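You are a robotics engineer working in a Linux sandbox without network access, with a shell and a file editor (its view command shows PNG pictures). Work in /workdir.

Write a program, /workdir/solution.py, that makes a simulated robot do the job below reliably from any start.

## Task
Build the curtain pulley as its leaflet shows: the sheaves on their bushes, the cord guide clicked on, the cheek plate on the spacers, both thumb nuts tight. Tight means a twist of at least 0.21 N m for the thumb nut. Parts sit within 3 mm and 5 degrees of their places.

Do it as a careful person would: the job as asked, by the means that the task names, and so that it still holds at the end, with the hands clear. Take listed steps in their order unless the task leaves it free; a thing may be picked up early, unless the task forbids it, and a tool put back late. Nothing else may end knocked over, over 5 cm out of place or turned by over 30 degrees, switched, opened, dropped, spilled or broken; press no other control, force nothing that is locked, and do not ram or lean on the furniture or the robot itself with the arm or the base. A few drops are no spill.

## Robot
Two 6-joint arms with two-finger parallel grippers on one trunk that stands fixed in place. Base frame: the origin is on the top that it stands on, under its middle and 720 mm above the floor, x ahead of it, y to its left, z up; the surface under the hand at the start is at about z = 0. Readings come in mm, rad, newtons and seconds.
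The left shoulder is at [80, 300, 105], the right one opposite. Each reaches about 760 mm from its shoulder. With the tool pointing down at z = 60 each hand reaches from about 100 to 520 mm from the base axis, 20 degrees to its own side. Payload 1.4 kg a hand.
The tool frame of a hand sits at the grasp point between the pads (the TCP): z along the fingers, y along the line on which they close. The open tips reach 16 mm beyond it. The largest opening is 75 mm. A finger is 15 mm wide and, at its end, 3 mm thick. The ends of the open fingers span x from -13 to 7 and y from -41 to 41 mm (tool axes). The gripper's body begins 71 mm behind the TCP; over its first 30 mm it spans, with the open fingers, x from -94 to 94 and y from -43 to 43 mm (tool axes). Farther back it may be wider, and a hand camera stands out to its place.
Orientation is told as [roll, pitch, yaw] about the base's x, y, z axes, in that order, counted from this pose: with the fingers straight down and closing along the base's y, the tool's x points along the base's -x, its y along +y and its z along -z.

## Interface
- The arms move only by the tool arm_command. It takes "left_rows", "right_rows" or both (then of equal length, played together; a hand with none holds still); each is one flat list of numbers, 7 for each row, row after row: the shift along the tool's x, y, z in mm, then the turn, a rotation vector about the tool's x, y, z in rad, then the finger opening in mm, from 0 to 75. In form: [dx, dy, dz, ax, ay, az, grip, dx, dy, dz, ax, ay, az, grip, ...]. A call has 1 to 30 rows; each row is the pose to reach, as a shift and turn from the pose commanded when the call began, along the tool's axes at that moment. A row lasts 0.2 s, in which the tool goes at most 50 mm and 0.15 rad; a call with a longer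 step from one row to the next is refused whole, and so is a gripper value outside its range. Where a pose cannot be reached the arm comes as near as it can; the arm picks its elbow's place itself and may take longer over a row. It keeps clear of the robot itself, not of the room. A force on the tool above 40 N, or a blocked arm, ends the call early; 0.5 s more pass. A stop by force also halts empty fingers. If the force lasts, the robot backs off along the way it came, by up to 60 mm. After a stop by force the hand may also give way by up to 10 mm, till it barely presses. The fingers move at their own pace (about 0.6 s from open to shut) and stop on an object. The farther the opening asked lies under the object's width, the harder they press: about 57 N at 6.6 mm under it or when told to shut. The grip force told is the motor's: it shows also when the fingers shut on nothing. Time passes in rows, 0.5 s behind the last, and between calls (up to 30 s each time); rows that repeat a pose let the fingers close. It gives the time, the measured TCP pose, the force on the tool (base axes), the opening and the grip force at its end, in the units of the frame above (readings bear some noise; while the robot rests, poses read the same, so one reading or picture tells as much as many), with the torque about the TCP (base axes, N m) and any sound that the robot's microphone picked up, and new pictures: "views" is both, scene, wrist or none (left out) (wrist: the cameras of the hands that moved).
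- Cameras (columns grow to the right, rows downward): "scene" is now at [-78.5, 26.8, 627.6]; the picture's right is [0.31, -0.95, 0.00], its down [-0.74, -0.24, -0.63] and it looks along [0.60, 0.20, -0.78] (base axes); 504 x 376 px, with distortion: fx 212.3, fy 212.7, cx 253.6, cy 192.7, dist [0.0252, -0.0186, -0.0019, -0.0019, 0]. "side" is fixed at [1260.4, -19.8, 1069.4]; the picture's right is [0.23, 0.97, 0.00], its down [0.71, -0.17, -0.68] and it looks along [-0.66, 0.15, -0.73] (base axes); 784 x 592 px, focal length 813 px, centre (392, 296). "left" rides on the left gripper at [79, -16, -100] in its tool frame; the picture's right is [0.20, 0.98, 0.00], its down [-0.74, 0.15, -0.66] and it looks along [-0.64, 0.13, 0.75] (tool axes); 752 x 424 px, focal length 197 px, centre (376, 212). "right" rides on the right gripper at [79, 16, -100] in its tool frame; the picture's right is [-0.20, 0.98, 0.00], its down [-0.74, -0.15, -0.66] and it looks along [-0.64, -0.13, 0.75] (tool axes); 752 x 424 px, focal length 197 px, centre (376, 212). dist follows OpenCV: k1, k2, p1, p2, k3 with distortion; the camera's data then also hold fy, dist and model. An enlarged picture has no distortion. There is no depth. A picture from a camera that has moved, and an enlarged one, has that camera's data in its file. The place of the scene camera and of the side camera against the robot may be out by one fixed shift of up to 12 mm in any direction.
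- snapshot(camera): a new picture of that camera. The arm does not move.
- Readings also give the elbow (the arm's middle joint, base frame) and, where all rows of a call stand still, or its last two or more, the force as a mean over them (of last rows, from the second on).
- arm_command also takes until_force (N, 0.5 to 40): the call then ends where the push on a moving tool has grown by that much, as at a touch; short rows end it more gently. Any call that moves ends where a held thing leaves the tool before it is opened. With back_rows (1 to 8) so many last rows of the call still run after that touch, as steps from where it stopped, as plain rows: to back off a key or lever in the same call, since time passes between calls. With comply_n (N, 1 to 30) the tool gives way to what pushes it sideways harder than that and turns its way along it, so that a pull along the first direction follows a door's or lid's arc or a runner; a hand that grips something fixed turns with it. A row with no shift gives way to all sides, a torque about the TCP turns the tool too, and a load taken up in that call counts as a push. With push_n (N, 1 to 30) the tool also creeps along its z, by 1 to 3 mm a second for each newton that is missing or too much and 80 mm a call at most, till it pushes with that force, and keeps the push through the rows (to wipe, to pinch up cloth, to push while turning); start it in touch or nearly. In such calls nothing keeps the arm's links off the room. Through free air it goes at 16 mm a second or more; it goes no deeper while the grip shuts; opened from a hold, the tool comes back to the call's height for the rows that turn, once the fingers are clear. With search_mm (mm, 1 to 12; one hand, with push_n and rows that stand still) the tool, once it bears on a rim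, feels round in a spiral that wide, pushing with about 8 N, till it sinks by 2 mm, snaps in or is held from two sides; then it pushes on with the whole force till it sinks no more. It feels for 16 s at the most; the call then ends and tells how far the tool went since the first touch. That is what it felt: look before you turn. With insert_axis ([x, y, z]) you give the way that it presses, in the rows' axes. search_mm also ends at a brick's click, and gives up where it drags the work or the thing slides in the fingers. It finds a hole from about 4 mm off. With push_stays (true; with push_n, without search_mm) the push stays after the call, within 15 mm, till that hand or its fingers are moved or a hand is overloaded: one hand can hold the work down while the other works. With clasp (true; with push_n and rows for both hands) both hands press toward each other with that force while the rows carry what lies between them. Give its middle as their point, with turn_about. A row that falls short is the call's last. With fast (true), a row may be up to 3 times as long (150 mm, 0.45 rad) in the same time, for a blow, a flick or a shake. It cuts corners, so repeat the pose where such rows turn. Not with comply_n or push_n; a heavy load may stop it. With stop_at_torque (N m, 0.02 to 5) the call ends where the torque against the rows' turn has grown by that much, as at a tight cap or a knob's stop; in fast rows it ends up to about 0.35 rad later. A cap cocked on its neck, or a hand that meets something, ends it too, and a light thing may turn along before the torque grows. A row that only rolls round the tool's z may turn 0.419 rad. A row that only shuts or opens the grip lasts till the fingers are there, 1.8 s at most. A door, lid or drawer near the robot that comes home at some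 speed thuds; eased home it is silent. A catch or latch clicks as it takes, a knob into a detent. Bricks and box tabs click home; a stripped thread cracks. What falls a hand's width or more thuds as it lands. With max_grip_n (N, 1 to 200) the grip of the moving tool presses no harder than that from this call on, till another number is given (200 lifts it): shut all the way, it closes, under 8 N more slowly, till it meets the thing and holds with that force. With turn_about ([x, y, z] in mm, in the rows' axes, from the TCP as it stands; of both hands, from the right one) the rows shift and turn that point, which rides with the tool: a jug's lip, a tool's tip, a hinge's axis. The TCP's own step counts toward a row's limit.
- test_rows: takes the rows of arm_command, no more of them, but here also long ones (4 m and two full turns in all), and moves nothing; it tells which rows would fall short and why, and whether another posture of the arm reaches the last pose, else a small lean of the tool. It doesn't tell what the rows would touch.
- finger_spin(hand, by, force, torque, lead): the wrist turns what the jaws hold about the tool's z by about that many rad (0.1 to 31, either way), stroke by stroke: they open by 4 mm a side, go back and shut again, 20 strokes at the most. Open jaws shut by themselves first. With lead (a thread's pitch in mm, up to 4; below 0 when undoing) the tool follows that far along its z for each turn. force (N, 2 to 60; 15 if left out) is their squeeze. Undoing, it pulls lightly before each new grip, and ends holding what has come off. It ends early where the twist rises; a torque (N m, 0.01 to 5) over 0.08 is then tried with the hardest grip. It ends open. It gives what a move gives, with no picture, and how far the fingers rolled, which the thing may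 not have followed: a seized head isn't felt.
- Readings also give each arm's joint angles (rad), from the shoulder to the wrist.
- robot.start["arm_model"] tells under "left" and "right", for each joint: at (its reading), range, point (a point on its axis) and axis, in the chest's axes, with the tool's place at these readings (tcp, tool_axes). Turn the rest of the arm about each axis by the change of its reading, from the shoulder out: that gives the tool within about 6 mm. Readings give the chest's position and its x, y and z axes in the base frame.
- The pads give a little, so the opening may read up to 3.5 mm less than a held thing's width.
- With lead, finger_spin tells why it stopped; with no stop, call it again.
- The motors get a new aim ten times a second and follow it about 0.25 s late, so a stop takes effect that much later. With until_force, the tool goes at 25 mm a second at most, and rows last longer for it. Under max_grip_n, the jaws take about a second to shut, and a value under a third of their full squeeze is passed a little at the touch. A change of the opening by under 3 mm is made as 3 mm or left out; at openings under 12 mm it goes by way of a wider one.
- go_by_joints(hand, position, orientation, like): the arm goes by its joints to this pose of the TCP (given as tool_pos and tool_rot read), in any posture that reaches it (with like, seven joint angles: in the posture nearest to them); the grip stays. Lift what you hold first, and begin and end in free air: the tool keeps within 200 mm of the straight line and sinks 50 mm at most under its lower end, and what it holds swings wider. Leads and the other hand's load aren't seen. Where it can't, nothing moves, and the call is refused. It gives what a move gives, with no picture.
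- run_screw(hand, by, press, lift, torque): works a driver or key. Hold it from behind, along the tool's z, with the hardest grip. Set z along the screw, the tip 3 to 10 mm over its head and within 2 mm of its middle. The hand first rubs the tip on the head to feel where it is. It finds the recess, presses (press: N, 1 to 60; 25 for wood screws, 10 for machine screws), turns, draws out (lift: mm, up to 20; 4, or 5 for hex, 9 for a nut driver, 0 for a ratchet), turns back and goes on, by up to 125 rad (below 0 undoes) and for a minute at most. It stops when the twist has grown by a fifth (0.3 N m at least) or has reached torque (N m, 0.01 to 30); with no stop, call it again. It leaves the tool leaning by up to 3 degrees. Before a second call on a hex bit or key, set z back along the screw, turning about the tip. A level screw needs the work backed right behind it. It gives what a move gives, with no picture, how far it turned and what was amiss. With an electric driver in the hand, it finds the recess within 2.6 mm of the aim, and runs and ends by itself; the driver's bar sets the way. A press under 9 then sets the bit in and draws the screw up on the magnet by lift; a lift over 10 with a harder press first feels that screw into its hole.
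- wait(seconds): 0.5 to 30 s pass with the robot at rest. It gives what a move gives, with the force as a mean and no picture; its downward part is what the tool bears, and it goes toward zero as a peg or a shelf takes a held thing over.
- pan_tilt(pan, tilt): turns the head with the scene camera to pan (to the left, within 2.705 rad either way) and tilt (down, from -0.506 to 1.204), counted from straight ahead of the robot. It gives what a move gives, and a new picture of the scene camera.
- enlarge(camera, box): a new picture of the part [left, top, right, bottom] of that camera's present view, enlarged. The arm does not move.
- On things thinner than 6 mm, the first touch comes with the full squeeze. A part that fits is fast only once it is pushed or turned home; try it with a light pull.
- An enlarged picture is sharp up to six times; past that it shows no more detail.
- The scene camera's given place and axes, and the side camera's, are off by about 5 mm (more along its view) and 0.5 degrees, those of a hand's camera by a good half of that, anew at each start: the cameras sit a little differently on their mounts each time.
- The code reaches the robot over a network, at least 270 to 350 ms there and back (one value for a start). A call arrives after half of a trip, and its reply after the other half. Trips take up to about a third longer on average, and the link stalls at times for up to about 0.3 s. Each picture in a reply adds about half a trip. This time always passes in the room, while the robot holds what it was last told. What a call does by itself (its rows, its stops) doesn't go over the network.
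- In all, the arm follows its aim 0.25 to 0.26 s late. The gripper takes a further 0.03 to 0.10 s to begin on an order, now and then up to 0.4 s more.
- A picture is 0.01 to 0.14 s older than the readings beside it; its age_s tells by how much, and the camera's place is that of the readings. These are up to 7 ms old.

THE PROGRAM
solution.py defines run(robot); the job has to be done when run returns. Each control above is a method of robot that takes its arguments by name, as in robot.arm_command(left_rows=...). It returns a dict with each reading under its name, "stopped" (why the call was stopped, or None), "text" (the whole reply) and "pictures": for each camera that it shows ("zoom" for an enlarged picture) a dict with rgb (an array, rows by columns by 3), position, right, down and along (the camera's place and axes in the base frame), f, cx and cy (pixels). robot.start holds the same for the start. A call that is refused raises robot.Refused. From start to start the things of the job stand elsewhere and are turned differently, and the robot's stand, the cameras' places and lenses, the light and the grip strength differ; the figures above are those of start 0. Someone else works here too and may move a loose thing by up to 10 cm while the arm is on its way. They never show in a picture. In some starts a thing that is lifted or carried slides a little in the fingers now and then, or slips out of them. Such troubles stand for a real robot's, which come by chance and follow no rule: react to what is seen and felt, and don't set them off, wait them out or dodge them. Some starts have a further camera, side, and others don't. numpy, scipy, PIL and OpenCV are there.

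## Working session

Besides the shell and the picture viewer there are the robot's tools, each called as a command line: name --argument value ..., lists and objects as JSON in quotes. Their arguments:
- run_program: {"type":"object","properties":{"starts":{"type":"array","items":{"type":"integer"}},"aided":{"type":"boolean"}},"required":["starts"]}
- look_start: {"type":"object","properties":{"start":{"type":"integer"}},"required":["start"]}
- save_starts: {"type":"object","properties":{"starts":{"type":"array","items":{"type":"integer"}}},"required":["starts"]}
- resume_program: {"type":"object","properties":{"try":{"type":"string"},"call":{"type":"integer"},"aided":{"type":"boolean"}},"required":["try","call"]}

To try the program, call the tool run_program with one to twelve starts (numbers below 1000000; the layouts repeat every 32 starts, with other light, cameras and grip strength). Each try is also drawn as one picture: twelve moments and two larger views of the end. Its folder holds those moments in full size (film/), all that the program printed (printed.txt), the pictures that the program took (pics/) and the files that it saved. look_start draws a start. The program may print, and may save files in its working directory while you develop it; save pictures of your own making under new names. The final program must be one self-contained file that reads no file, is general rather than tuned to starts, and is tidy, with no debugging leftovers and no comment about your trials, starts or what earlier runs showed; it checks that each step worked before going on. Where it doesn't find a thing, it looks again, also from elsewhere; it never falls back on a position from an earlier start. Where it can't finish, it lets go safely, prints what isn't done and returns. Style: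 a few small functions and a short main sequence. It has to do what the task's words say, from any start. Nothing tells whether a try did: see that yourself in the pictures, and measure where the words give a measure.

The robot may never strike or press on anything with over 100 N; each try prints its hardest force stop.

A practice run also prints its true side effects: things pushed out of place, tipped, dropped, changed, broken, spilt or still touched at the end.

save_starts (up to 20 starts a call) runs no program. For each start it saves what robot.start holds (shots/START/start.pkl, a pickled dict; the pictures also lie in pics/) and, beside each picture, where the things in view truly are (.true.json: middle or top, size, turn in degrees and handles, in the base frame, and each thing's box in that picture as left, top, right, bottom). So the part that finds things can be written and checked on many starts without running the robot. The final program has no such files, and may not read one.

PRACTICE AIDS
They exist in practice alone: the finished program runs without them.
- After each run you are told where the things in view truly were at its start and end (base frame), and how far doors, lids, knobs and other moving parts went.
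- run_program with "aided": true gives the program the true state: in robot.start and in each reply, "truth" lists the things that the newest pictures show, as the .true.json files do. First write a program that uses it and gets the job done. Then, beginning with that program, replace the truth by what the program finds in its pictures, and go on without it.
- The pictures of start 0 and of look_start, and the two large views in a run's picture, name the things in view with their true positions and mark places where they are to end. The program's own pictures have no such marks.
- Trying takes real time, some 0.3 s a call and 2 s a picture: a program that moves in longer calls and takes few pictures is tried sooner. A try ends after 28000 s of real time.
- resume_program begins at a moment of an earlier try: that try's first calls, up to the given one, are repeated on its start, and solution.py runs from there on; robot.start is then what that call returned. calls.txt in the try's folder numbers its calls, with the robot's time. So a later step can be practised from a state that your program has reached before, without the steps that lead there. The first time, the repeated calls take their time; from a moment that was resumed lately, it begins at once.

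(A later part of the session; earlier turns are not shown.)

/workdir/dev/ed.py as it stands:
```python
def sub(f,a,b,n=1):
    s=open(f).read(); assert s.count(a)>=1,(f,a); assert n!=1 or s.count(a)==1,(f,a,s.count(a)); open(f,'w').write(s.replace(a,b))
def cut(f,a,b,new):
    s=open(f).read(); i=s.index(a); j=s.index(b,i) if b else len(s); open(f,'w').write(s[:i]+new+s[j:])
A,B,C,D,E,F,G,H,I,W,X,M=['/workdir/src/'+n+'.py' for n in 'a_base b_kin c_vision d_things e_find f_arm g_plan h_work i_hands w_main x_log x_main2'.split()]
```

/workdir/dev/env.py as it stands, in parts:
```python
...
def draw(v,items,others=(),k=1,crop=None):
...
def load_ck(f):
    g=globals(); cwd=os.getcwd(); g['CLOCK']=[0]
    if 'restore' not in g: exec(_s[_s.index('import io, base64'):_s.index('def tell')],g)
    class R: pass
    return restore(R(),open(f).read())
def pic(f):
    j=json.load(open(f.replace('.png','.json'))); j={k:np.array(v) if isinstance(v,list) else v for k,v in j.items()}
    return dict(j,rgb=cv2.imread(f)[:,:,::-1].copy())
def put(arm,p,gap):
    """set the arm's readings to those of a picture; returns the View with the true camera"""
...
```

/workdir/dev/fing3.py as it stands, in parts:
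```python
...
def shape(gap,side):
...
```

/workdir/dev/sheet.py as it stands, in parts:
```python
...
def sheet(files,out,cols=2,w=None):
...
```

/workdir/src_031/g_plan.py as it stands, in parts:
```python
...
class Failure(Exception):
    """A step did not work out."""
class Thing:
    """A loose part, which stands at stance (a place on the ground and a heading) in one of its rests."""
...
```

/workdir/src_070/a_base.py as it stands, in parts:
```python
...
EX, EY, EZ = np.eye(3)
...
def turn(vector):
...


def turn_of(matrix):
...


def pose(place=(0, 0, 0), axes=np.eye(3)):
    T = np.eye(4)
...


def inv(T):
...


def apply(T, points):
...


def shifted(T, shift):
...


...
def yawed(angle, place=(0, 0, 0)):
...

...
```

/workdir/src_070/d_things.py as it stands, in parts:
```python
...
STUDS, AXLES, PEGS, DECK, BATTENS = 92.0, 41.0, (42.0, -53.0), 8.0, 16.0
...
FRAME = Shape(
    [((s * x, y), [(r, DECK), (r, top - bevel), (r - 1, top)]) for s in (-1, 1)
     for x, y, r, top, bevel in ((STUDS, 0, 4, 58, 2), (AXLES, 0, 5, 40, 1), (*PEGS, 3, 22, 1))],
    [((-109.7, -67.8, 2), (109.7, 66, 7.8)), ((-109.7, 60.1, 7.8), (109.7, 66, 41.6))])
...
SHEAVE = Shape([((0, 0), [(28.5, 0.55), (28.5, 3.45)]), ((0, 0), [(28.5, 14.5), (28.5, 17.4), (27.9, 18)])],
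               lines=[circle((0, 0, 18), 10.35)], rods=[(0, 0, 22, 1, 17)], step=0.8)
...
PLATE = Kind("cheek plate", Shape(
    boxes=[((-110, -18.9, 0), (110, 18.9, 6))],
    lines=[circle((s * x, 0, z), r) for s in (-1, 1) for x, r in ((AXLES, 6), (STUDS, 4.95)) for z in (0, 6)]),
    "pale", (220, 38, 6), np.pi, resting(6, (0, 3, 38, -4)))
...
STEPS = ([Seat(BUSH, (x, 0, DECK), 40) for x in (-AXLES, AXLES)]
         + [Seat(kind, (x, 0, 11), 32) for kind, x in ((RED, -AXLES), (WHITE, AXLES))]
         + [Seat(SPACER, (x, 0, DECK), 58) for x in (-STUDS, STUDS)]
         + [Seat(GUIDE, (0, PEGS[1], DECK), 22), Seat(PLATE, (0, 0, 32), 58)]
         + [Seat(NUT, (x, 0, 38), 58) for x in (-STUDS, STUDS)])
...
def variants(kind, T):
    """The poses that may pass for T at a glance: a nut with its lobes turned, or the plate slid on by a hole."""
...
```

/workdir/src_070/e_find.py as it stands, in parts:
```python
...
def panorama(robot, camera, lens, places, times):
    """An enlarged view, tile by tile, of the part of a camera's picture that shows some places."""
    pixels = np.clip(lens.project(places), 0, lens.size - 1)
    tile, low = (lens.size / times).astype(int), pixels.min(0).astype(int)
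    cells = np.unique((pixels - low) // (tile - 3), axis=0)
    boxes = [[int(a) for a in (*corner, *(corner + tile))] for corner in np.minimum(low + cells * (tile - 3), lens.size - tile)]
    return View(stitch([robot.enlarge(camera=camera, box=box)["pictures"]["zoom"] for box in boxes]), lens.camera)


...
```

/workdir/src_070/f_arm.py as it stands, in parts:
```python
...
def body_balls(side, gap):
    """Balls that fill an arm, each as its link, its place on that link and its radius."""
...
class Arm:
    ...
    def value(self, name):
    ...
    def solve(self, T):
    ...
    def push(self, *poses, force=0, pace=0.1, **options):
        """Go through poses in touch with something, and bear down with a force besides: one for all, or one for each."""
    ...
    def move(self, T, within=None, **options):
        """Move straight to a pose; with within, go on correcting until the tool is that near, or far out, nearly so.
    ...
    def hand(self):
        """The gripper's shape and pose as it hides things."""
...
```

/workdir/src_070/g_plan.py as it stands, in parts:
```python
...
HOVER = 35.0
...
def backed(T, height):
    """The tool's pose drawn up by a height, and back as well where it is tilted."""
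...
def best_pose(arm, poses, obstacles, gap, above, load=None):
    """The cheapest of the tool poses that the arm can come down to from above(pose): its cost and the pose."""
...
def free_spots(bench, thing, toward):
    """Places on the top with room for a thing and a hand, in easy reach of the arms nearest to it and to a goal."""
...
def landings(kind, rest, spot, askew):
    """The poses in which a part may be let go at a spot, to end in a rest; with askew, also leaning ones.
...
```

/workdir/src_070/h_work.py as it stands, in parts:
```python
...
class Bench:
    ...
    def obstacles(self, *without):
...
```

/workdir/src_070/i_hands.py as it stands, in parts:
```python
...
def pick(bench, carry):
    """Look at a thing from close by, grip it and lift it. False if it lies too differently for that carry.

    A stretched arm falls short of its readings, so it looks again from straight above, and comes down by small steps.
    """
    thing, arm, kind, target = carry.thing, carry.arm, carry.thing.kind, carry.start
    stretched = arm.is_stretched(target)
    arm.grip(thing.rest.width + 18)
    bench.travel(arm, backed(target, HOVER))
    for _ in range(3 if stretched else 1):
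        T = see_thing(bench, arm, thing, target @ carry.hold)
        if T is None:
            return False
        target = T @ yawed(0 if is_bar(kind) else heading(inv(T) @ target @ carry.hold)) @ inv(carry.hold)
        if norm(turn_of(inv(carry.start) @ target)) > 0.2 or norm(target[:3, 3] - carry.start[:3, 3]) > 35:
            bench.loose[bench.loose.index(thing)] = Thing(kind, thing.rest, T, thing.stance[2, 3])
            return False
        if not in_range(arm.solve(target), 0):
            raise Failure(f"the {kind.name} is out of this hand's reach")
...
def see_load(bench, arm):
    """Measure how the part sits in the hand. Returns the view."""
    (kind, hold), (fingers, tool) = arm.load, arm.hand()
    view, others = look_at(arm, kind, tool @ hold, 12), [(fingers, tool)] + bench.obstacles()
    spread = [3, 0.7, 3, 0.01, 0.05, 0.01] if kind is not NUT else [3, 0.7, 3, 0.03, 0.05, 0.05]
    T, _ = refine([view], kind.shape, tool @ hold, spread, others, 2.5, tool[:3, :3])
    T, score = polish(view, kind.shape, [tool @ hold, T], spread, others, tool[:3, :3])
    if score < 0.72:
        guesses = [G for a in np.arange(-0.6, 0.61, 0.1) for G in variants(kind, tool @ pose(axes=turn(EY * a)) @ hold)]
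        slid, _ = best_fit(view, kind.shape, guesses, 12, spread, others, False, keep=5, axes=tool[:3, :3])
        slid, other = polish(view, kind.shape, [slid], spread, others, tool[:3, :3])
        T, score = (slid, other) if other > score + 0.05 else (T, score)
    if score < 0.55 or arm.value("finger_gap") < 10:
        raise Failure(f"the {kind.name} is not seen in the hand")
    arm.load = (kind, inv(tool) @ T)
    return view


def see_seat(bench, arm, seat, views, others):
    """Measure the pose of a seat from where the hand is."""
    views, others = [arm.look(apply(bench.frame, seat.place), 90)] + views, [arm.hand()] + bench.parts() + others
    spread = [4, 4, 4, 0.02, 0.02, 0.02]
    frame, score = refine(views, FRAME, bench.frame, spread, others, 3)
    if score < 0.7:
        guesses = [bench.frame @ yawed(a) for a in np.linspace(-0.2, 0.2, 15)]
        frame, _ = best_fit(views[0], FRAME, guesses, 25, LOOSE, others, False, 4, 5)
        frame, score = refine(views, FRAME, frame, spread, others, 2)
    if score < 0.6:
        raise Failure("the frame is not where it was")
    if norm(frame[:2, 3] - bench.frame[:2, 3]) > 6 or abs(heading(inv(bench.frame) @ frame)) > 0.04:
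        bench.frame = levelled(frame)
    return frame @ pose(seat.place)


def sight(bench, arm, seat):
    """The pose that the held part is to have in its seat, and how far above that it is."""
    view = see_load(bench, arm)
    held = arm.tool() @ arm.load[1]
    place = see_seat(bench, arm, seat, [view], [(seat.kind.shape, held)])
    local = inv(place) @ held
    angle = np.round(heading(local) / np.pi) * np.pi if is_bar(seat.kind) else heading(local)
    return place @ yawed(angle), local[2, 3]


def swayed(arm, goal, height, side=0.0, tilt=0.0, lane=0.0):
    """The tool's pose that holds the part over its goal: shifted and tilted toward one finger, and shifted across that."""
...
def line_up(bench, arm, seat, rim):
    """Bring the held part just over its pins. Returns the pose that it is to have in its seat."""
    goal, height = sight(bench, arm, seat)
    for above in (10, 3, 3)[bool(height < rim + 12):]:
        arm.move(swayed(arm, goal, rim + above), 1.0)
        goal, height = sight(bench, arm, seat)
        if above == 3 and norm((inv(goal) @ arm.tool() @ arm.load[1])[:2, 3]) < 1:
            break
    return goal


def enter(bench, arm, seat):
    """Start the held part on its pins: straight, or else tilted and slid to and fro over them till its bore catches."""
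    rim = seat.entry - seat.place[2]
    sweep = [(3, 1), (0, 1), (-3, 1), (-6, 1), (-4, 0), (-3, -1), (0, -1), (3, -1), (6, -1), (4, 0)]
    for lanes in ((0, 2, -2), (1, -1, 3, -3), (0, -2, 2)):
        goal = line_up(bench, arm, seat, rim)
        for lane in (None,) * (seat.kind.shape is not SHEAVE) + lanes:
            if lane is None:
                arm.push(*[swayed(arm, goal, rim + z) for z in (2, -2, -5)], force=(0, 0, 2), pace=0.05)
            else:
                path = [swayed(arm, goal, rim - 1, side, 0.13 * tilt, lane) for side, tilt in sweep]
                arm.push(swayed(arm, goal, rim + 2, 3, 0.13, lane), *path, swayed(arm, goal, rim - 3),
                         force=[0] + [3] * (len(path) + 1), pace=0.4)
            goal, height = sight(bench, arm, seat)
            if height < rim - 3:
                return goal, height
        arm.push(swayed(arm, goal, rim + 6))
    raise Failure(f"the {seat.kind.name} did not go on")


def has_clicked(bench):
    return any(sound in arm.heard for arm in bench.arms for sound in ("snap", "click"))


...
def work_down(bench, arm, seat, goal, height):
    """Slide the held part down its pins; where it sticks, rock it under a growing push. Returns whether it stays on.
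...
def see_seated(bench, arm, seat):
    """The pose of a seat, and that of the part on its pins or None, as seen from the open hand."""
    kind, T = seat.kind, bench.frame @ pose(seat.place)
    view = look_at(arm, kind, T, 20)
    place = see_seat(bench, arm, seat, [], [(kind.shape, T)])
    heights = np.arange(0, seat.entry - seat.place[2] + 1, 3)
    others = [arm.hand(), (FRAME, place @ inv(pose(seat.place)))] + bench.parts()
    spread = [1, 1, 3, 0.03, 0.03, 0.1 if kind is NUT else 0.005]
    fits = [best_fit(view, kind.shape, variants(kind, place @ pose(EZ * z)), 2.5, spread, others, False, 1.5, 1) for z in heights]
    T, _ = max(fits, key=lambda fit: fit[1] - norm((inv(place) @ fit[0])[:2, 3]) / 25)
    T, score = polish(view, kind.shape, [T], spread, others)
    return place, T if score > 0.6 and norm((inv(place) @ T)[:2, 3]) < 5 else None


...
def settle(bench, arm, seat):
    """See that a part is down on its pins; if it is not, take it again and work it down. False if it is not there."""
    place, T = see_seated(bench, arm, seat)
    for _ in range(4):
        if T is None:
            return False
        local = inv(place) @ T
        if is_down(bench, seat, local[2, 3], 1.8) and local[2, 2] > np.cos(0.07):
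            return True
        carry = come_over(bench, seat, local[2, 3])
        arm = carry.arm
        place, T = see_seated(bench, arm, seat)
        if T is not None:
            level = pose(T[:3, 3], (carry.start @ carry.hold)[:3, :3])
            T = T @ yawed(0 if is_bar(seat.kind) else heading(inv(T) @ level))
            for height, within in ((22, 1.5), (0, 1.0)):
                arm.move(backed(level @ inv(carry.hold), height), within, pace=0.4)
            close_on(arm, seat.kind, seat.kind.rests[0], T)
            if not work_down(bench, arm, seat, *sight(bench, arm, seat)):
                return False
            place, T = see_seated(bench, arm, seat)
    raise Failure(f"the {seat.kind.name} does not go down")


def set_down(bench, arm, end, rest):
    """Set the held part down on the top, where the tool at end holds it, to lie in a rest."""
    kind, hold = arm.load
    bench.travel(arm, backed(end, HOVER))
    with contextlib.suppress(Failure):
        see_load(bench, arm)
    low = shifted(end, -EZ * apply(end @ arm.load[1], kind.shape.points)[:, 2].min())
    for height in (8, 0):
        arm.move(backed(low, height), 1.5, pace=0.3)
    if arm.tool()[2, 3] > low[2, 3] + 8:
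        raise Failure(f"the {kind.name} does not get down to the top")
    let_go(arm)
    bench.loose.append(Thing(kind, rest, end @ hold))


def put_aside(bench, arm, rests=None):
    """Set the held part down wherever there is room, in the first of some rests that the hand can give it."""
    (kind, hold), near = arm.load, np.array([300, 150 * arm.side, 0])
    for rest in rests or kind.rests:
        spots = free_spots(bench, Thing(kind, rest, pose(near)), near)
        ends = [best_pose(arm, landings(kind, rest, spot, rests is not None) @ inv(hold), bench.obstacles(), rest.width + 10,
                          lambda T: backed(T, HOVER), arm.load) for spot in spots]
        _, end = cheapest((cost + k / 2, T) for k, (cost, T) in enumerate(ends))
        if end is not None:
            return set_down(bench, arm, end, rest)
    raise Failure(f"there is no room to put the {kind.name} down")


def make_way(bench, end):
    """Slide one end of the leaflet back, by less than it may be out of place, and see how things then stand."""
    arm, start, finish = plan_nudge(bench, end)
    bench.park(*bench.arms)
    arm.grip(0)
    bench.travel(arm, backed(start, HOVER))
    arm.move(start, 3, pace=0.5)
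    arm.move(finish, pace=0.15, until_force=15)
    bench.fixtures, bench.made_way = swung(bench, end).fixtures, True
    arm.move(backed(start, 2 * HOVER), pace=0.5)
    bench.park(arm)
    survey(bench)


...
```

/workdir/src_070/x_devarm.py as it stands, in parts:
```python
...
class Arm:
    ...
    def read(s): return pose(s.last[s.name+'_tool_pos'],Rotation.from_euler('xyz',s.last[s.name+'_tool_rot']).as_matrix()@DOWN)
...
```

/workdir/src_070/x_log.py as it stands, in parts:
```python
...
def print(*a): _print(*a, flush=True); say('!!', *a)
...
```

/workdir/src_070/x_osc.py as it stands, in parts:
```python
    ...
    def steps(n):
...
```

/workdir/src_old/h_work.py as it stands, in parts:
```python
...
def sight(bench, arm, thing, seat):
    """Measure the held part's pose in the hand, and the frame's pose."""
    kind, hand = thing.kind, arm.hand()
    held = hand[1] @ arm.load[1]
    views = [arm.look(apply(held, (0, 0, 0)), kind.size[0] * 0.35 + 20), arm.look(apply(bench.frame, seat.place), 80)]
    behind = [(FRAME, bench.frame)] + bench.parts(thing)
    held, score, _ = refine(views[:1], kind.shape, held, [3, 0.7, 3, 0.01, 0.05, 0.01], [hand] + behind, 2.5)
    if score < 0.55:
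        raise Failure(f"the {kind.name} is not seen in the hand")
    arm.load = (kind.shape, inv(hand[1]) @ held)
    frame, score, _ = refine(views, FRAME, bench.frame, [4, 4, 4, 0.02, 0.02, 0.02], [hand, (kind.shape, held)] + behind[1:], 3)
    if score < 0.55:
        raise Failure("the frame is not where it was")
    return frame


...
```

View /workdir/dev/s.png

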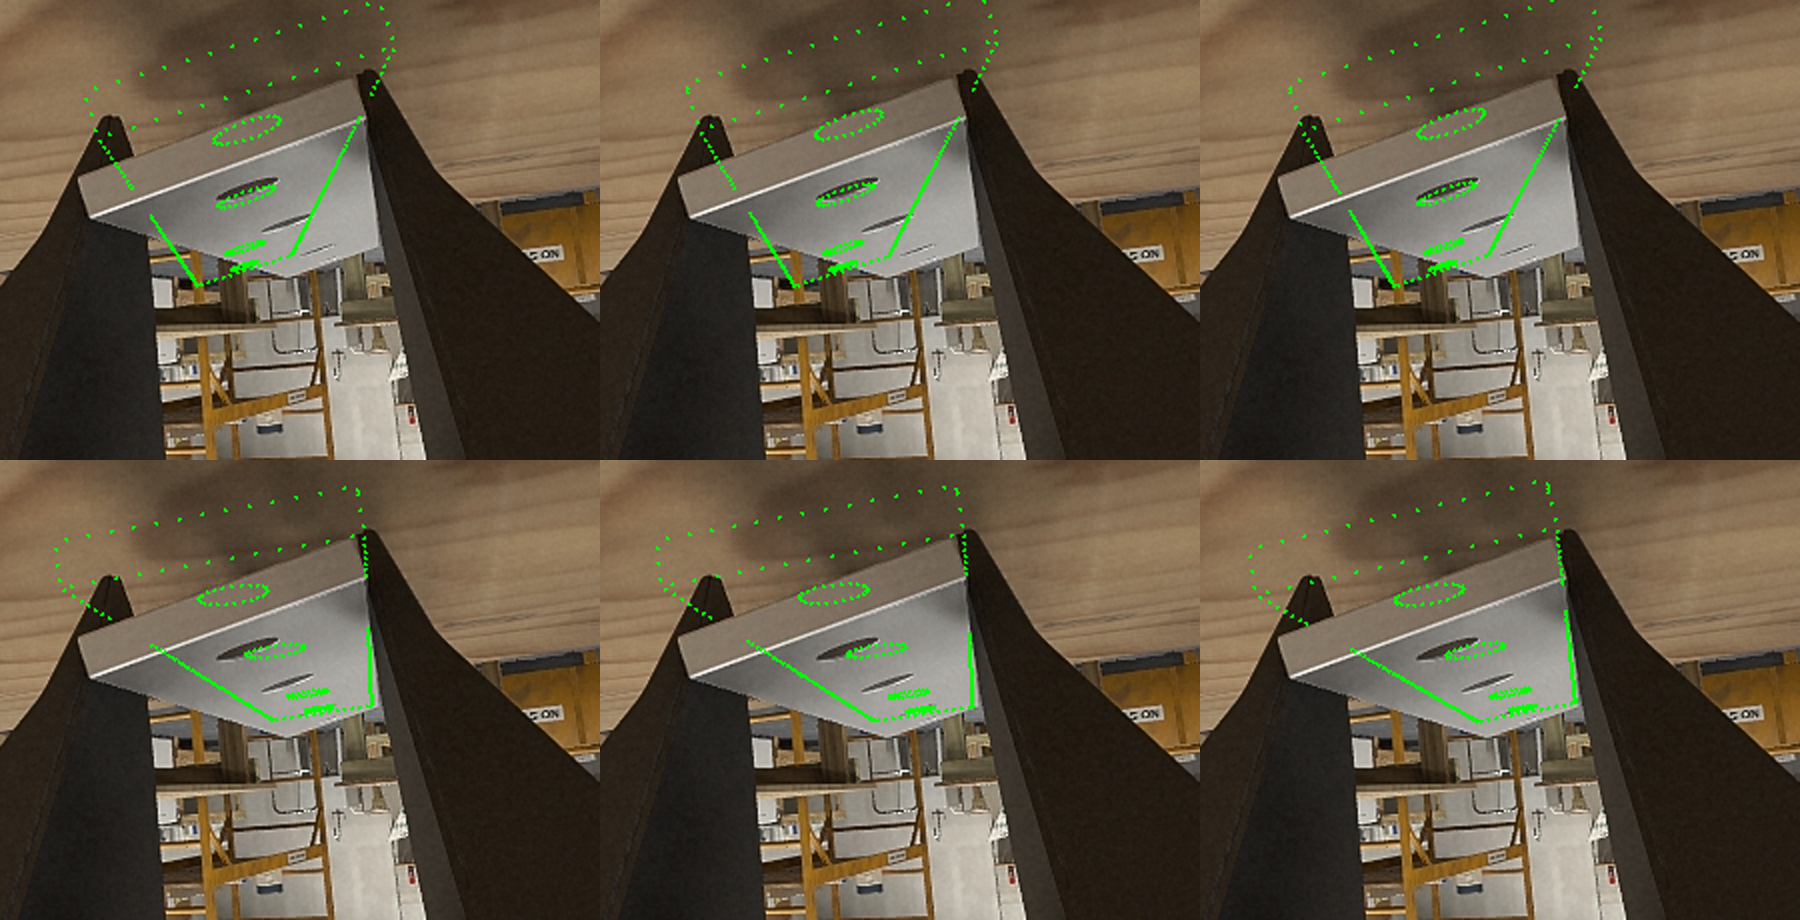

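```bash
cd /workdir; sed -n '/CHECKPOINT 387/,$p' runs/070_start361/trace.txt | grep -v "fit frame" | sed "s/\[('nut.*('gui[^)]*)//" | cut -c1-250 | head -40; for r in 070_start297 070_start329 066_start201 066_start233; do echo $r; grep -A6 -m1 make_way runs/$r/trace.txt | grep found | grep -o "('spa[^)]*)\|leaflet.*MISS"| tr '\n' ' '; grep -m1 -A12 make_way runs/$r/trace.txt | grep plan; done; grep -i -E "spacer|curtain|leaflet" runs/070_start361/printed.txt | head
```

```text
 822.8 CHECKPOINT 387 spacer
 822.8 !! Trouble: no spacer is to be found.
 827.0    move [421.8 211.2  99.8] off [ 0.8  0.2 -1.7] [0.  0.2 0. ] F [-1.3  0.3 -0.9] gap 36.5
 836.0 survey 
 849.6 found [('gui', 1, 240, 198, 9), ('nut', 0, 464, 85, 9), ('pla', 0, 606, 307, 19), ('nut', 0, 104, 183, 9)] frame [369.23 152.48] leaflet [588.24 -36.88] -134.1 MISSING ['spacer']
 849.6   survey ->  cpu 15
 849.6 come_over  ('spacer', (92.0, 0, 8.0)) 10
 878.0    fit spacer [164] 0.36 [ 1.01 -0.08  1.59  0.17  0.36 -0.  ]
 878.0   seated NONE
 878.0 explore  
 903.0 found [('gui', 1, 240, 198, 9), ('nut', 0, 464, 85, 9), ('pla', 0, 606, 307, 19), ('nut', 0, 104, 183, 9)] frame [369.23 152.48] leaflet [588.24 -36.88] -134.1 MISSING ['spacer']
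 916.1 found [('gui', 1, 240, 198, 9), ('nut', 0, 464, 85, 9), ('pla', 0, 606, 307, 19), ('nut', 0, 104, 183, 9)] frame [369.23 152.48] leaflet [588.24 -36.88] -134.1 MISSING ['spacer']
 929.2 found [('gui', 1, 240, 198, 9), ('nut', 0, 464, 85, 9), ('pla', 0, 606, 307, 19), ('nut', 0, 104, 183, 9)] frame [369.23 152.48] leaflet [588.24 -36.88] -134.1 MISSING ['spacer']
 953.8 found [('gui', 1, 240, 198, 9), ('nut', 0, 464, 85, 9), ('pla', 0, 606, 307, 19), ('nut', 0, 104, 183, 9)] frame [369.23 152.48] leaflet [588.24 -36.88] -134.1 MISSING ['spacer']
 983.8 found [('gui', 1, 240, 198, 9), ('nut', 0, 464, 85, 9), ('pla', 0, 606, 307, 19), ('nut', 0, 104, 183, 9), ('spa', 0, 742, 161, 12)] frame [369.23 152.48] leaflet [588.24 -36.88] -134.1 MISSING []
 983.8   explore ->  cpu 23
 983.8 make_way  -1.0
1012.5    grip 0.0 45.9
1027.8    move [611.3 138.   34. ] off [-2.2 -0.5 -1.5] [0.1 0.3 0.4] F [-2.9  0.3  0.5] gap 0.0
1030.8    STOPPED stopped in row 8 (left hand): the force on the tool changed by as much
1030.8    move [656.5  94.2  34. ] off [-12.4  22.4   8. ] [ 0.8 -1.2  0.6] F [-1.2  0.1  0.5] gap 0.0
1032.7    move [555.4 138.  104. ] off [ 0.1 -1.1 -3.2] [-0.2  0.  -0.1] F [ 0.7  0.3 -0.7] gap 0.0
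1045.5 survey 
1059.4 found [('gui', 1, 240, 198, 9), ('pla', 0, 606, 307, 19), ('nut', 0, 104, 183, 9), ('nut', 0, 464, 85, 9)] frame [369.2  152.47] leaflet [599.08 -45.87] -136.8 MISSING ['spacer']
1059.4   survey ->  cpu 16
1059.4   make_way ->  cpu 17
1059.4 !! Trouble: no hand can bring the spacer to its seat.
1059.4 survey 
1093.5 found [('gui', 1, 240, 198, 9), ('nut', 0, 464, 85, 9), ('pla', 0, 606, 307, 19), ('nut', 0, 104, 183, 9)] frame [369.21 152.47] leaflet [599.06 -45.86] -136.8 MISSING ['spacer']
1093.5   survey ->  cpu 17
1093.5 explore  
1093.5 !! Trouble: no hand can bring the spacer to its seat.
1093.5 survey 
1129.7 found [('gui', 1, 240, 198, 9), ('nut', 0, 104, 183, 9), ('nut', 0, 464, 85, 9), ('pla', 0, 606, 307, 19)] frame [369.19 152.47] leaflet [599.06 -45.86] -136.8 MISSING ['spacer']
1129.7   survey ->  cpu 17
1129.7 explore  
1129.7 !! Trouble: no hand can bring the spacer to its seat.
1129.7 survey 
1166.6 found [('gui', 1, 240, 198, 9), ('nut', 0, 104, 183, 9), ('nut', 0, 464, 85, 9), ('pla', 0, 606, 307, 19)] frame [369.2  152.47] leaflet [599.09 -45.86] -136.8 MISSING ['spacer']
1166.6   survey ->  cpu 18
070_start297
('spa', 0, 732, 173, 12) leaflet [603.37 -46.84] -138.5 MISS  743.6 plan l 27 t66
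070_start329
('spa', 0, 753, 162, 12) leaflet [617.62 -54.37] -138.9 MISS  910.6 plan l 29 t66
066_start201
 679.4 plan l 29 t66
066_start233
('spa', 0, 729, 169, 12) leaflet [602.79 -46.46] -138.1 MISS  832.3 plan l 32 t66
Trouble: no spacer is to be found.
Trouble: no hand can bring the spacer to its seat.
Trouble: no hand can bring the spacer to its seat.
Trouble: no hand can bring the spacer to its seat.
Trouble: no hand can bring the spacer to its seat.
Trouble: no hand can bring the spacer to its seat.
Trouble: no hand can bring the spacer to its seat.
Stopped: the spacer could not be fitted. Not done: spacer, cord guide, cheek plate, thumb nut, thumb nut.
```

```bash
cd /workdir; for r in runs/0[56]*_start* runs/070*; do if grep -q "make_way  " $r/trace.txt 2>/dev/null; then echo $r $(grep -B40 -m1 "make_way  " $r/trace.txt | grep found | tail -1 | grep -o "leaflet.*MISS"); grep -m1 -A7 "make_way  " $r/trace.txt | grep -E "STOPPED|move|found" | sed -n 2,5p | sed "s/found.*leaflet/leaflet/" | cut -c1-110 | grep -v "104\. *\]"; fi; done 2>/dev/null | tail -60
```

```text
runs/064_start73
 636.6    move [660.8  92.2  34. ] off [ 5.   7.6 12.6] [ 0.1 -1.1  1.1] F [-2.3  1.4  1.1] gap 0.0
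 638.2    move [587.8 136.2  69. ] off [  5.7 -11.1  -4.3] [-2.1 -1.4 -0.4] F [ 2.3 -1.5 -1.5] gap 0.0
 660.0 leaflet [610.87 -55.74] -139.1 MISSING []
runs/065_start73
 639.1    move [660.8  92.2  34. ] off [ 4.1  6.9 13.2] [ 0.5 -1.7  1.2] F [-8.4  3.7  2.1] gap 0.0
 640.7    move [587.8 136.2  69. ] off [  4.1  -9.8 -10.2] [-1.5  0.2 -0.7] F [ 2.4 -2.4 -0.4] gap 0.0
 662.8 leaflet [609.63 -56.22] -139.0 MISSING []
runs/066_start163
 658.5    move [ 593.9 -298.3   36.1] off [6.5 7.3 8.6] [ 0.6 -1.8  0.7] F [-0.8  1.8  2.4] gap 0.0
 660.5    move [ 542.7 -235.5  106.1] off [-1.8 -6.7 -9.8] [-0.6  1.9 -0.5] F [-3.  -0.5 -0.4] gap 0.0
 683.2 leaflet [ 460.21 -374.25] 179.9 MISSING []
runs/066_start191 leaflet [506.83 -61.3 ] -137.9 MISS
 473.2    move [ 370.7 -128.8   37.3] off [-2.7 -3.4  7.3] [-0.6 -0.1 -0.2] F [-2.4  3.2  0.3] gap 0.0
 475.2    move [317.  -43.6 107.3] off [ 3.3 -2.3 -9.7] [ 0.3 -0.1 -0.2] F [ 1.3 -0.5 -1.3] gap 0.0
 498.4 leaflet [529.96 -83.48] -132.3 MISSING ['bush']
runs/066_start195
 741.3    move [ 578.3 -306.8   36.1] off [6.6 8.4 9.2] [ 0.1 -1.7  0.6] F [-1.   2.2  1.3] gap 0.0
 743.1    move [ 527.7 -243.9  106.1] off [-1.4 -7.1 -9.6] [-0.3  1.3 -0.5] F [2.6 0.2 0.5] gap 0.0
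 768.3 leaflet [ 444.86 -383.23] 179.6 MISSING []
runs/066_start201
 653.0    STOPPED stopped in row 10 (left hand): the force on the tool changed by as muc
 653.0    move [678.2  85.   34. ] off [-0.1 12.7 10.7] [ 0.8 -0.9  1.3] F [-2.   1.  -0.1] gap 0.0
 679.4 leaflet [626.91 -60.46] -138.7 MISSING []
runs/066_start227
 723.6    move [ 593.  -302.9   36.1] off [5.6 7.6 7.6] [ 0.4 -1.7  0.7] F [0.2 1.2 1.6] gap 0.0
 725.5    move [ 541.8 -240.1  106.1] off [ -2.2  -6.  -10.5] [-0.1  1.4 -0.8] F [2.5 0.3 1.4] gap 0.0
 751.2 leaflet [ 458.56 -381.38] 179.5 MISSING []
runs/066_start233
 804.6    move [648.6 100.2  34. ] off [ 4.7  9.3 13.5] [ 0.3 -1.7  0.8] F [-2.9  2.2  2. ] gap 0.0
 832.3 leaflet [602.79 -46.46] -138.1 MISSING []
runs/066_start265
 630.0    move [659.5  86.   34. ] off [ 4.3  8.6 11.3] [ 0.4 -1.4  0.8] F [0.  2.3 1.4] gap 0.0
 659.2 leaflet [609.49 -61.79] -138.6 MISSING []
runs/070_start121 leaflet [ 638.72 -100.56] -88.6 MISS
1251.0    move [ 600.5 -253.    37.3] off [-1.4  1.5  9.1] [ 0.  -0.6 -0.2] F [-3.2  0.5  0.7] gap 0.0
1253.0    move [ 498.1 -262.6  107.3] off [  2.5  -0.6 -10. ] [-0.1  0.2  0.4] F [3.8 0.3 1.1] gap 0.0
1274.2 leaflet [672.9  -92.46] -82.9 MISSING ['cheek plate']
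runs/070_start291
 784.9    move [ 591.  -296.1   36.1] off [6.2 9.7 9.6] [ 0.4 -2.   0.9] F [-0.3  1.4  2.4] gap 0.0
 786.8    move [ 539.8 -233.3  106.1] off [ -2.   -7.7 -11.2] [-0.1  1.7 -0.7] F [ 0.5 -1.1 -0.5] gap 0.0
 816.3 leaflet [ 457.69 -372.32] -180.0 MISSING []
runs/070_start297
 711.2    move [650.8 103.3  34. ] off [ 5.1  5.4 11.7] [ 0.5 -1.4  0.7] F [-0.8  0.9  1.7] gap 0.0
 743.6 leaflet [603.37 -46.84] -138.5 MISSING []
runs/070_start323
 793.5    move [ 582.3 -301.7   36.1] off [3.7 8.7 7.6] [ 0.3 -1.9  0.9] F [3.2 2.1 2.7] gap 0.0
 795.4    move [ 531.4 -238.8  106.1] off [-1.  -6.8 -9.9] [-0.3  2.  -0.7] F [ 1.8 -0.3  0. ] gap 0.0
 820.5 leaflet [ 445.97 -378.13] 179.6 MISSING []
runs/070_start329
 877.9    move [669.3  92.9  34. ] off [ 4.1  8.4 12.8] [ 0.6 -1.5  1. ] F [-7.1  4.2  1.4] gap 0.0
 910.6 leaflet [617.62 -54.37] -138.9 MISSING []
runs/070_start355
 757.5    move [ 593.8 -293.1   36.1] off [ 6.8  5.1 10.6] [ 0.6 -1.4  0.7] F [-1.8  1.3 -0.1] gap 0.0
 759.4    move [ 542.4 -230.3  106.1] off [-0.4 -6.9 -9.7] [-0.7  1.3 -0.4] F [ 0.3  0.5 -0.3] gap 0.0
 784.5 leaflet [ 460.36 -369.36] 179.7 MISSING []
runs/070_start361 leaflet [588.24 -36.88] -134.1 MISS
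1030.8    STOPPED stopped in row 8 (left hand): the force on the tool changed by as much
1030.8    move [656.5  94.2  34. ] off [-12.4  22.4   8. ] [ 0.8 -1.2  0.6] F [-1.2  0.1  0.5] gap 0.0
1059.4 leaflet [599.08 -45.87] -136.8 MISSING ['spacer']
```

```bash
cd /workdir/dev; cat > /tmp/e1.py <<'E'
from ed import *
# the plate: one look only
sub(I,'''    A stretched arm falls short of its readings, so it looks again from straight above, and comes down by small steps.
''','''    A stretched arm falls short of its readings, so it looks again at a small part, and comes down by small steps.
''')
sub(I,"    for _ in range(3 if stretched else 1):\n","    for _ in range(3 if stretched and kind is not PLATE else 1):\n")
sub(I,"(slid, other) if other > score + 0.05 else (T, score)","(slid, other) if other > max(score + 0.05, 0.62) else (T, score)")
# height of the plate = its higher end
sub(I,'''    """The pose that the held part is to have in its seat, and how far above that it is."""''',
      '''    """The pose that the held part is to have in its seat, and how far above that it is; the plate, at its higher end."""''')
sub(I,'''    return place @ yawed(angle), local[2, 3]
''','''    return place @ yawed(angle), local[2, 3] + (seat.kind is PLATE) * max(STUDS * abs(local[2, 0]) - 1.5, 0)
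''')
cut(I,'def enter(','def has_clicked','''def enter(bench, arm, seat):
    """Start the held part on its pins: straight, or else slid to and fro over them, tilted or turned, till it catches."""
    rim = seat.entry - seat.place[2]
    tilt, twist = (0, 0.03) if seat.kind is PLATE else (0.13, 0)
    sweep = [(3, 1), (0, 1), (-3, 1), (-6, 1), (-4, 0), (-3, -1), (0, -1), (3, -1), (6, -1), (4, 0)]
    for lanes in ((0, 2, -2), (1, -1, 3, -3), (0, -2, 2)):
        goal = line_up(bench, arm, seat, rim)
        for lane in (None,) * (seat.kind.shape is not SHEAVE) + lanes:
            if lane is None:
                arm.push(*[swayed(arm, goal, rim + z) for z in (2, -2, -5)], force=(0, 0, 2), pace=0.05)
            else:
                path = [swayed(arm, goal @ yawed(twist * way), rim - 1, side, tilt * way, lane) for side, way in sweep]
                arm.push(swayed(arm, goal, rim + 2, 3, tilt, lane), *path, swayed(arm, goal, rim - 3),
                         force=[0] + [3] * (len(path) + 1), pace=0.4)
            goal, height = sight(bench, arm, seat)
            if height < rim - 3:
                return goal, height
        arm.push(swayed(arm, goal, rim + 6))
    raise Failure(f"the {seat.kind.name} did not go on")


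''')
sub(I,'''    heights = np.arange(0, seat.entry - seat.place[2] + 1, 3)
''','''    rim = seat.entry - seat.place[2]
    guesses = [pose(EZ * z) for z in np.arange(0, rim + 1, 3)]
    if kind is PLATE:
        guesses += [pose(EZ * (a + b) / 2, turn(EY * (a - b) / 2 / STUDS))
                    for a, b in itertools.permutations(np.linspace(0, rim, 4), 2)]
''')
sub(I,'''variants(kind, place @ pose(EZ * z)), 2.5, spread, others, False, 1.5, 1) for z in heights]''','''variants(kind, place @ G), 2.5, spread, others, False, 1.5, 1) for G in guesses]''')
sub(I,'''            if not work_down(bench, arm, seat, *sight(bench, arm, seat)):
''','''            goal, height = sight(bench, arm, seat)
            if height > seat.entry - seat.place[2] - 2:
                goal, height = enter(bench, arm, seat)
            if not work_down(bench, arm, seat, goal, height):
''')
# set down
sub(I,'''    low = shifted(end, -EZ * apply(end @ arm.load[1], kind.shape.points)[:, 2].min())
''','''    points, radii = balls_of(arm, arm.solve(end), arm.value("finger_gap"), arm.load)
    low = shifted(end, -EZ * (points[:, 2] - radii).min())
''')
sub(I,'''    """Set the held part down on the top, where the tool at end holds it, to lie in a rest."""''','''    """Lower the held part, from where the tool at end holds it, till it or the hand meets the top; leave it in a rest."""''')
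cut(I,'    for rest in rests or kind.rests:','        _, end = cheapest','''    for drop, rest in itertools.product((0, 20), rests or kind.rests):
        spots = free_spots(bench, Thing(kind, rest, pose(near)), near)
        ends = [best_pose(arm, landings(kind, rest, spot + EZ * drop, rests is not None) @ inv(hold), bench.obstacles(),
                          rest.width + 10, lambda T: backed(T, HOVER), arm.load) for spot in spots]
''')
sub(I,'''    arm.move(finish, pace=0.15, until_force=15)
''','''    if arm.move(finish, pace=0.15, until_force=20):
        arm.move(finish, pace=0.15, until_force=20)
''')
E
python3 /tmp/e1.py; sed -n '/^def clearance/,/^def route/p' ../src/g_plan.py | head -3
```

```text
def clearance(arm, q, obstacles, gap, load=None):
    """How far the arm at q, and the load (a kind of part and its pose in the hand), stay from the top and the obstacles."""
    balls, chain = body_balls(arm.side, round(float(gap))), arm.chain(q)Traceback (most recent call last):
  File "/tmp/e1.py", line 1, in <module>
    from ed import *
ModuleNotFoundError: No module named 'ed'
```

```bash
cd /workdir/dev; python3 - <<'E'
s=open('/tmp/e1.py').read()
s=s.replace('''\'\'\'    points, radii = balls_of(arm, arm.solve(end), arm.value("finger_gap"), arm.load)
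    low = shifted(end, -EZ * (points[:, 2] - radii).min())
\'\'\'''','''\'\'\'    hand = np.array([ball for link, *ball in body_balls(arm.side, rest.width) if link == 6])
    heights = np.r_[apply(end, hand[:, :3])[:, 2] - hand[:, 3], apply(end @ arm.load[1], kind.shape.points)[:, 2]]
    low = shifted(end, -EZ * heights.min())
\'\'\'''')
open('/tmp/e1.py','w').write(s)
E
PYTHONPATH=. python3 /tmp/e1.py; diff -r ../src_070 ../src | head -150
```

```text
diff -r ../src_070/i_hands.py ../src/i_hands.py
37c37
<     A stretched arm falls short of its readings, so it looks again from straight above, and comes down by small steps.
---
>     A stretched arm falls short of its readings, so it looks again at a small part, and comes down by small steps.
43c43
<     for _ in range(3 if stretched else 1):
---
>     for _ in range(3 if stretched and kind is not PLATE else 1):
76c76
<         T, score = (slid, other) if other > score + 0.05 else (T, score)
---
>         T, score = (slid, other) if other > max(score + 0.05, 0.62) else (T, score)
100c100
<     """The pose that the held part is to have in its seat, and how far above that it is."""
---
>     """The pose that the held part is to have in its seat, and how far above that it is; the plate, at its higher end."""
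106c106
<     return place @ yawed(angle), local[2, 3]
---
>     return place @ yawed(angle), local[2, 3] + (seat.kind is PLATE) * max(STUDS * abs(local[2, 0]) - 1.5, 0)
128c128
<     """Start the held part on its pins: straight, or else tilted and slid to and fro over them till its bore catches."""
---
>     """Start the held part on its pins: straight, or else slid to and fro over them, tilted or turned, till it catches."""
129a130
>     tilt, twist = (0, 0.03) if seat.kind is PLATE else (0.13, 0)
137,138c138,139
<                 path = [swayed(arm, goal, rim - 1, side, 0.13 * tilt, lane) for side, tilt in sweep]
<                 arm.push(swayed(arm, goal, rim + 2, 3, 0.13, lane), *path, swayed(arm, goal, rim - 3),
---
>                 path = [swayed(arm, goal @ yawed(twist * way), rim - 1, side, tilt * way, lane) for side, way in sweep]
>                 arm.push(swayed(arm, goal, rim + 2, 3, tilt, lane), *path, swayed(arm, goal, rim - 3),
210c211,215
<     heights = np.arange(0, seat.entry - seat.place[2] + 1, 3)
---
>     rim = seat.entry - seat.place[2]
>     guesses = [pose(EZ * z) for z in np.arange(0, rim + 1, 3)]
>     if kind is PLATE:
>         guesses += [pose(EZ * (a + b) / 2, turn(EY * (a - b) / 2 / STUDS))
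>                     for a, b in itertools.permutations(np.linspace(0, rim, 4), 2)]
213c218
<     fits = [best_fit(view, kind.shape, variants(kind, place @ pose(EZ * z)), 2.5, spread, others, False, 1.5, 1) for z in heights]
---
>     fits = [best_fit(view, kind.shape, variants(kind, place @ G), 2.5, spread, others, False, 1.5, 1) for G in guesses]
248c253,256
<             if not work_down(bench, arm, seat, *sight(bench, arm, seat)):
---
>             goal, height = sight(bench, arm, seat)
>             if height > seat.entry - seat.place[2] - 2:
>                 goal, height = enter(bench, arm, seat)
>             if not work_down(bench, arm, seat, goal, height):
255c263
<     """Set the held part down on the top, where the tool at end holds it, to lie in a rest."""
---
>     """Lower the held part, from where the tool at end holds it, till it or the hand meets the top; leave it in a rest."""
260c268,270
<     low = shifted(end, -EZ * apply(end @ arm.load[1], kind.shape.points)[:, 2].min())
---
>     hand = np.array([ball for link, *ball in body_balls(arm.side, rest.width) if link == 6])
>     heights = np.r_[apply(end, hand[:, :3])[:, 2] - hand[:, 3], apply(end @ arm.load[1], kind.shape.points)[:, 2]]
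>     low = shifted(end, -EZ * heights.min())
272c282
<     for rest in rests or kind.rests:
---
>     for drop, rest in itertools.product((0, 20), rests or kind.rests):
274,275c284,285
<         ends = [best_pose(arm, landings(kind, rest, spot, rests is not None) @ inv(hold), bench.obstacles(), rest.width + 10,
<                           lambda T: backed(T, HOVER), arm.load) for spot in spots]
---
>         ends = [best_pose(arm, landings(kind, rest, spot + EZ * drop, rests is not None) @ inv(hold), bench.obstacles(),
>                           rest.width + 10, lambda T: backed(T, HOVER), arm.load) for spot in spots]
289c299,300
<     arm.move(finish, pace=0.15, until_force=15)
---
>     if arm.move(finish, pace=0.15, until_force=20):
>         arm.move(finish, pace=0.15, until_force=20)
```

```bash
cd /workdir/dev; cat > t_seated.py <<'E'
from env import *
import time
R='/workdir/runs/070_start121'
b=load_ck(glob.glob(R+'/ck_406*')[0]); arm=b.arms[0]; b.loose=[t for t in b.loose if t.kind is not PLATE]
class Rb:
    def __init__(s,ns): s.ns=list(ns)
    def enlarge(s,**k): return {'pictures':{'zoom':pic(R+'/pics/%d_zoom.png'%s.ns.pop(0))}}
ims=[]
for ns,gap in (((502,503),47.4),((506,507),52),((533,534),52)):
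    v=put(arm,pic(R+'/pics/%d_zoom.png'%ns[0]),gap); arm.robot=Rb(ns); t=time.time()
    P,T=see_seated(b,arm,STEPS[7])
    if T is None: print('none'); continue
    D=inv(P)@T; print(D[:3,3],np.degrees(turn_of(D)),time.time()-t); ims.append(draw(v,[(PLATE.shape,T)],[arm.hand()]))
sheet(ims,'s.png',3,640)
E
python3 t_seated.py
```

```text
[-0.061 -1.568 15.276] [2.533 7.301 0.337] 1.575727939605713
[-0.076 -1.548 14.679] [2.748 7.554 0.379] 1.9038364887237549Traceback (most recent call last):
  File "/workdir/dev/t_seated.py", line 11, in <module>
    P,T=see_seated(b,arm,STEPS[7])
        ~~~~~~~~~~^^^^^^^^^^^^^^^^
  File "/workdir/src/i_hands.py", line 210, in see_seated
    place = see_seat(bench, arm, seat, [], [(kind.shape, T)])
  File "/workdir/src/i_hands.py", line 93, in see_seat
    raise Failure("the frame is not where it was")
env.Failure: the frame is not where it was
```

View /workdir/dev/s.png

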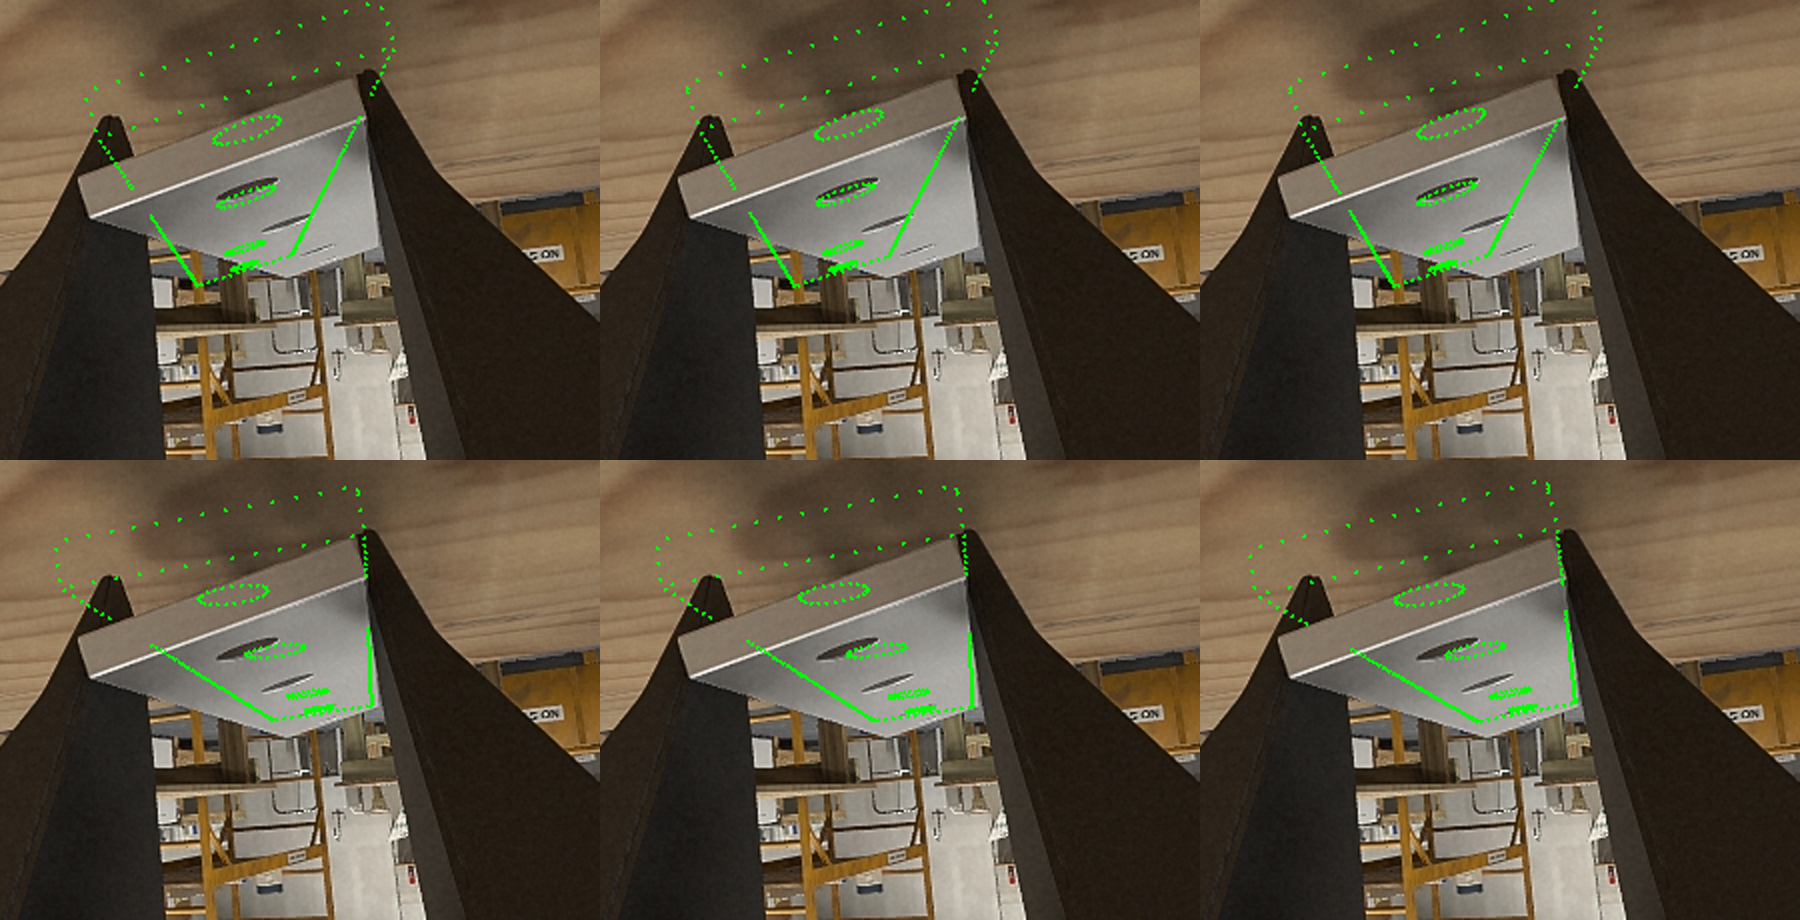

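```bash
cd /workdir/dev; python3 - <<'E'
from ed import *
sub(I,'''    if score < 0.6:
        raise Failure("the frame is not where it was")''','''    if score < 0.55:
        raise Failure("the frame is not where it was")''')
E
python3 t_seated.py; cd ..; grep -h "fit frame" runs/05[124]_*/trace.txt runs/066*/trace.txt runs/070*/trace.txt | awk '{print int($5*20)/20}' | sort | uniq -c; grep -c "frame is not where" runs/0[5-7]*/trace.txt | grep -v ":0"
```

```text
[-0.061 -1.568 15.276] [2.533 7.301 0.337] 1.5476963520050049
[-0.076 -1.548 14.679] [2.748 7.554 0.379] 1.8703076839447021
none
      1 0.15
      6 0.2
     12 0.25
     28 0.3
     50 0.35
     52 0.4
     48 0.45
     50 0.5
     56 0.55
     73 0.6
     76 0.65
    137 0.7
    229 0.75
    519 0.8
   1900 0.85
   4124 0.9
   2488 0.95
     82 1
runs/052_start95/trace.txt:1
```

```bash
cd /workdir/dev; cat >> t_seated.py <<'E'
_r=refine
def refine(*a,**k):
    r=_r(*a,**k)
    if a[1] is FRAME: print('frame',r[1],(inv(b.frame)@r[0])[:3,3]); globals()['last']=(a[0][0],r[0],a[4])
    return r
_p=polish
def polish(*a,**k):
    r=_p(*a,**k); print('polish',r[1]); ims.append(draw(a[0],[(a[1],r[0])],[arm.hand()])); return r
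ims=[]; arm.robot=Rb((533,534)); see_seated(b,arm,STEPS[7]); ims.append(draw(last[0],[(FRAME,last[1])],last[2])); sheet(ims,'s.png',2,752)
E
python3 t_seated.py
```

```text
[-0.061 -1.568 15.276] [2.533 7.301 0.337] 1.575789451599121
[-0.076 -1.548 14.679] [2.748 7.554 0.379] 1.8989498615264893
noneTraceback (most recent call last):
  File "/workdir/dev/t_seated.py", line 23, in <module>
    ims=[]; arm.robot=Rb((533,534)); see_seated(b,arm,STEPS[7]); ims.append(draw(last[0],[(FRAME,last[1])],last[2])); sheet(ims,'s.png',2,752)
                                                                                 ^^^^
NameError: name 'last' is not defined. Did you mean: 'list'?
```

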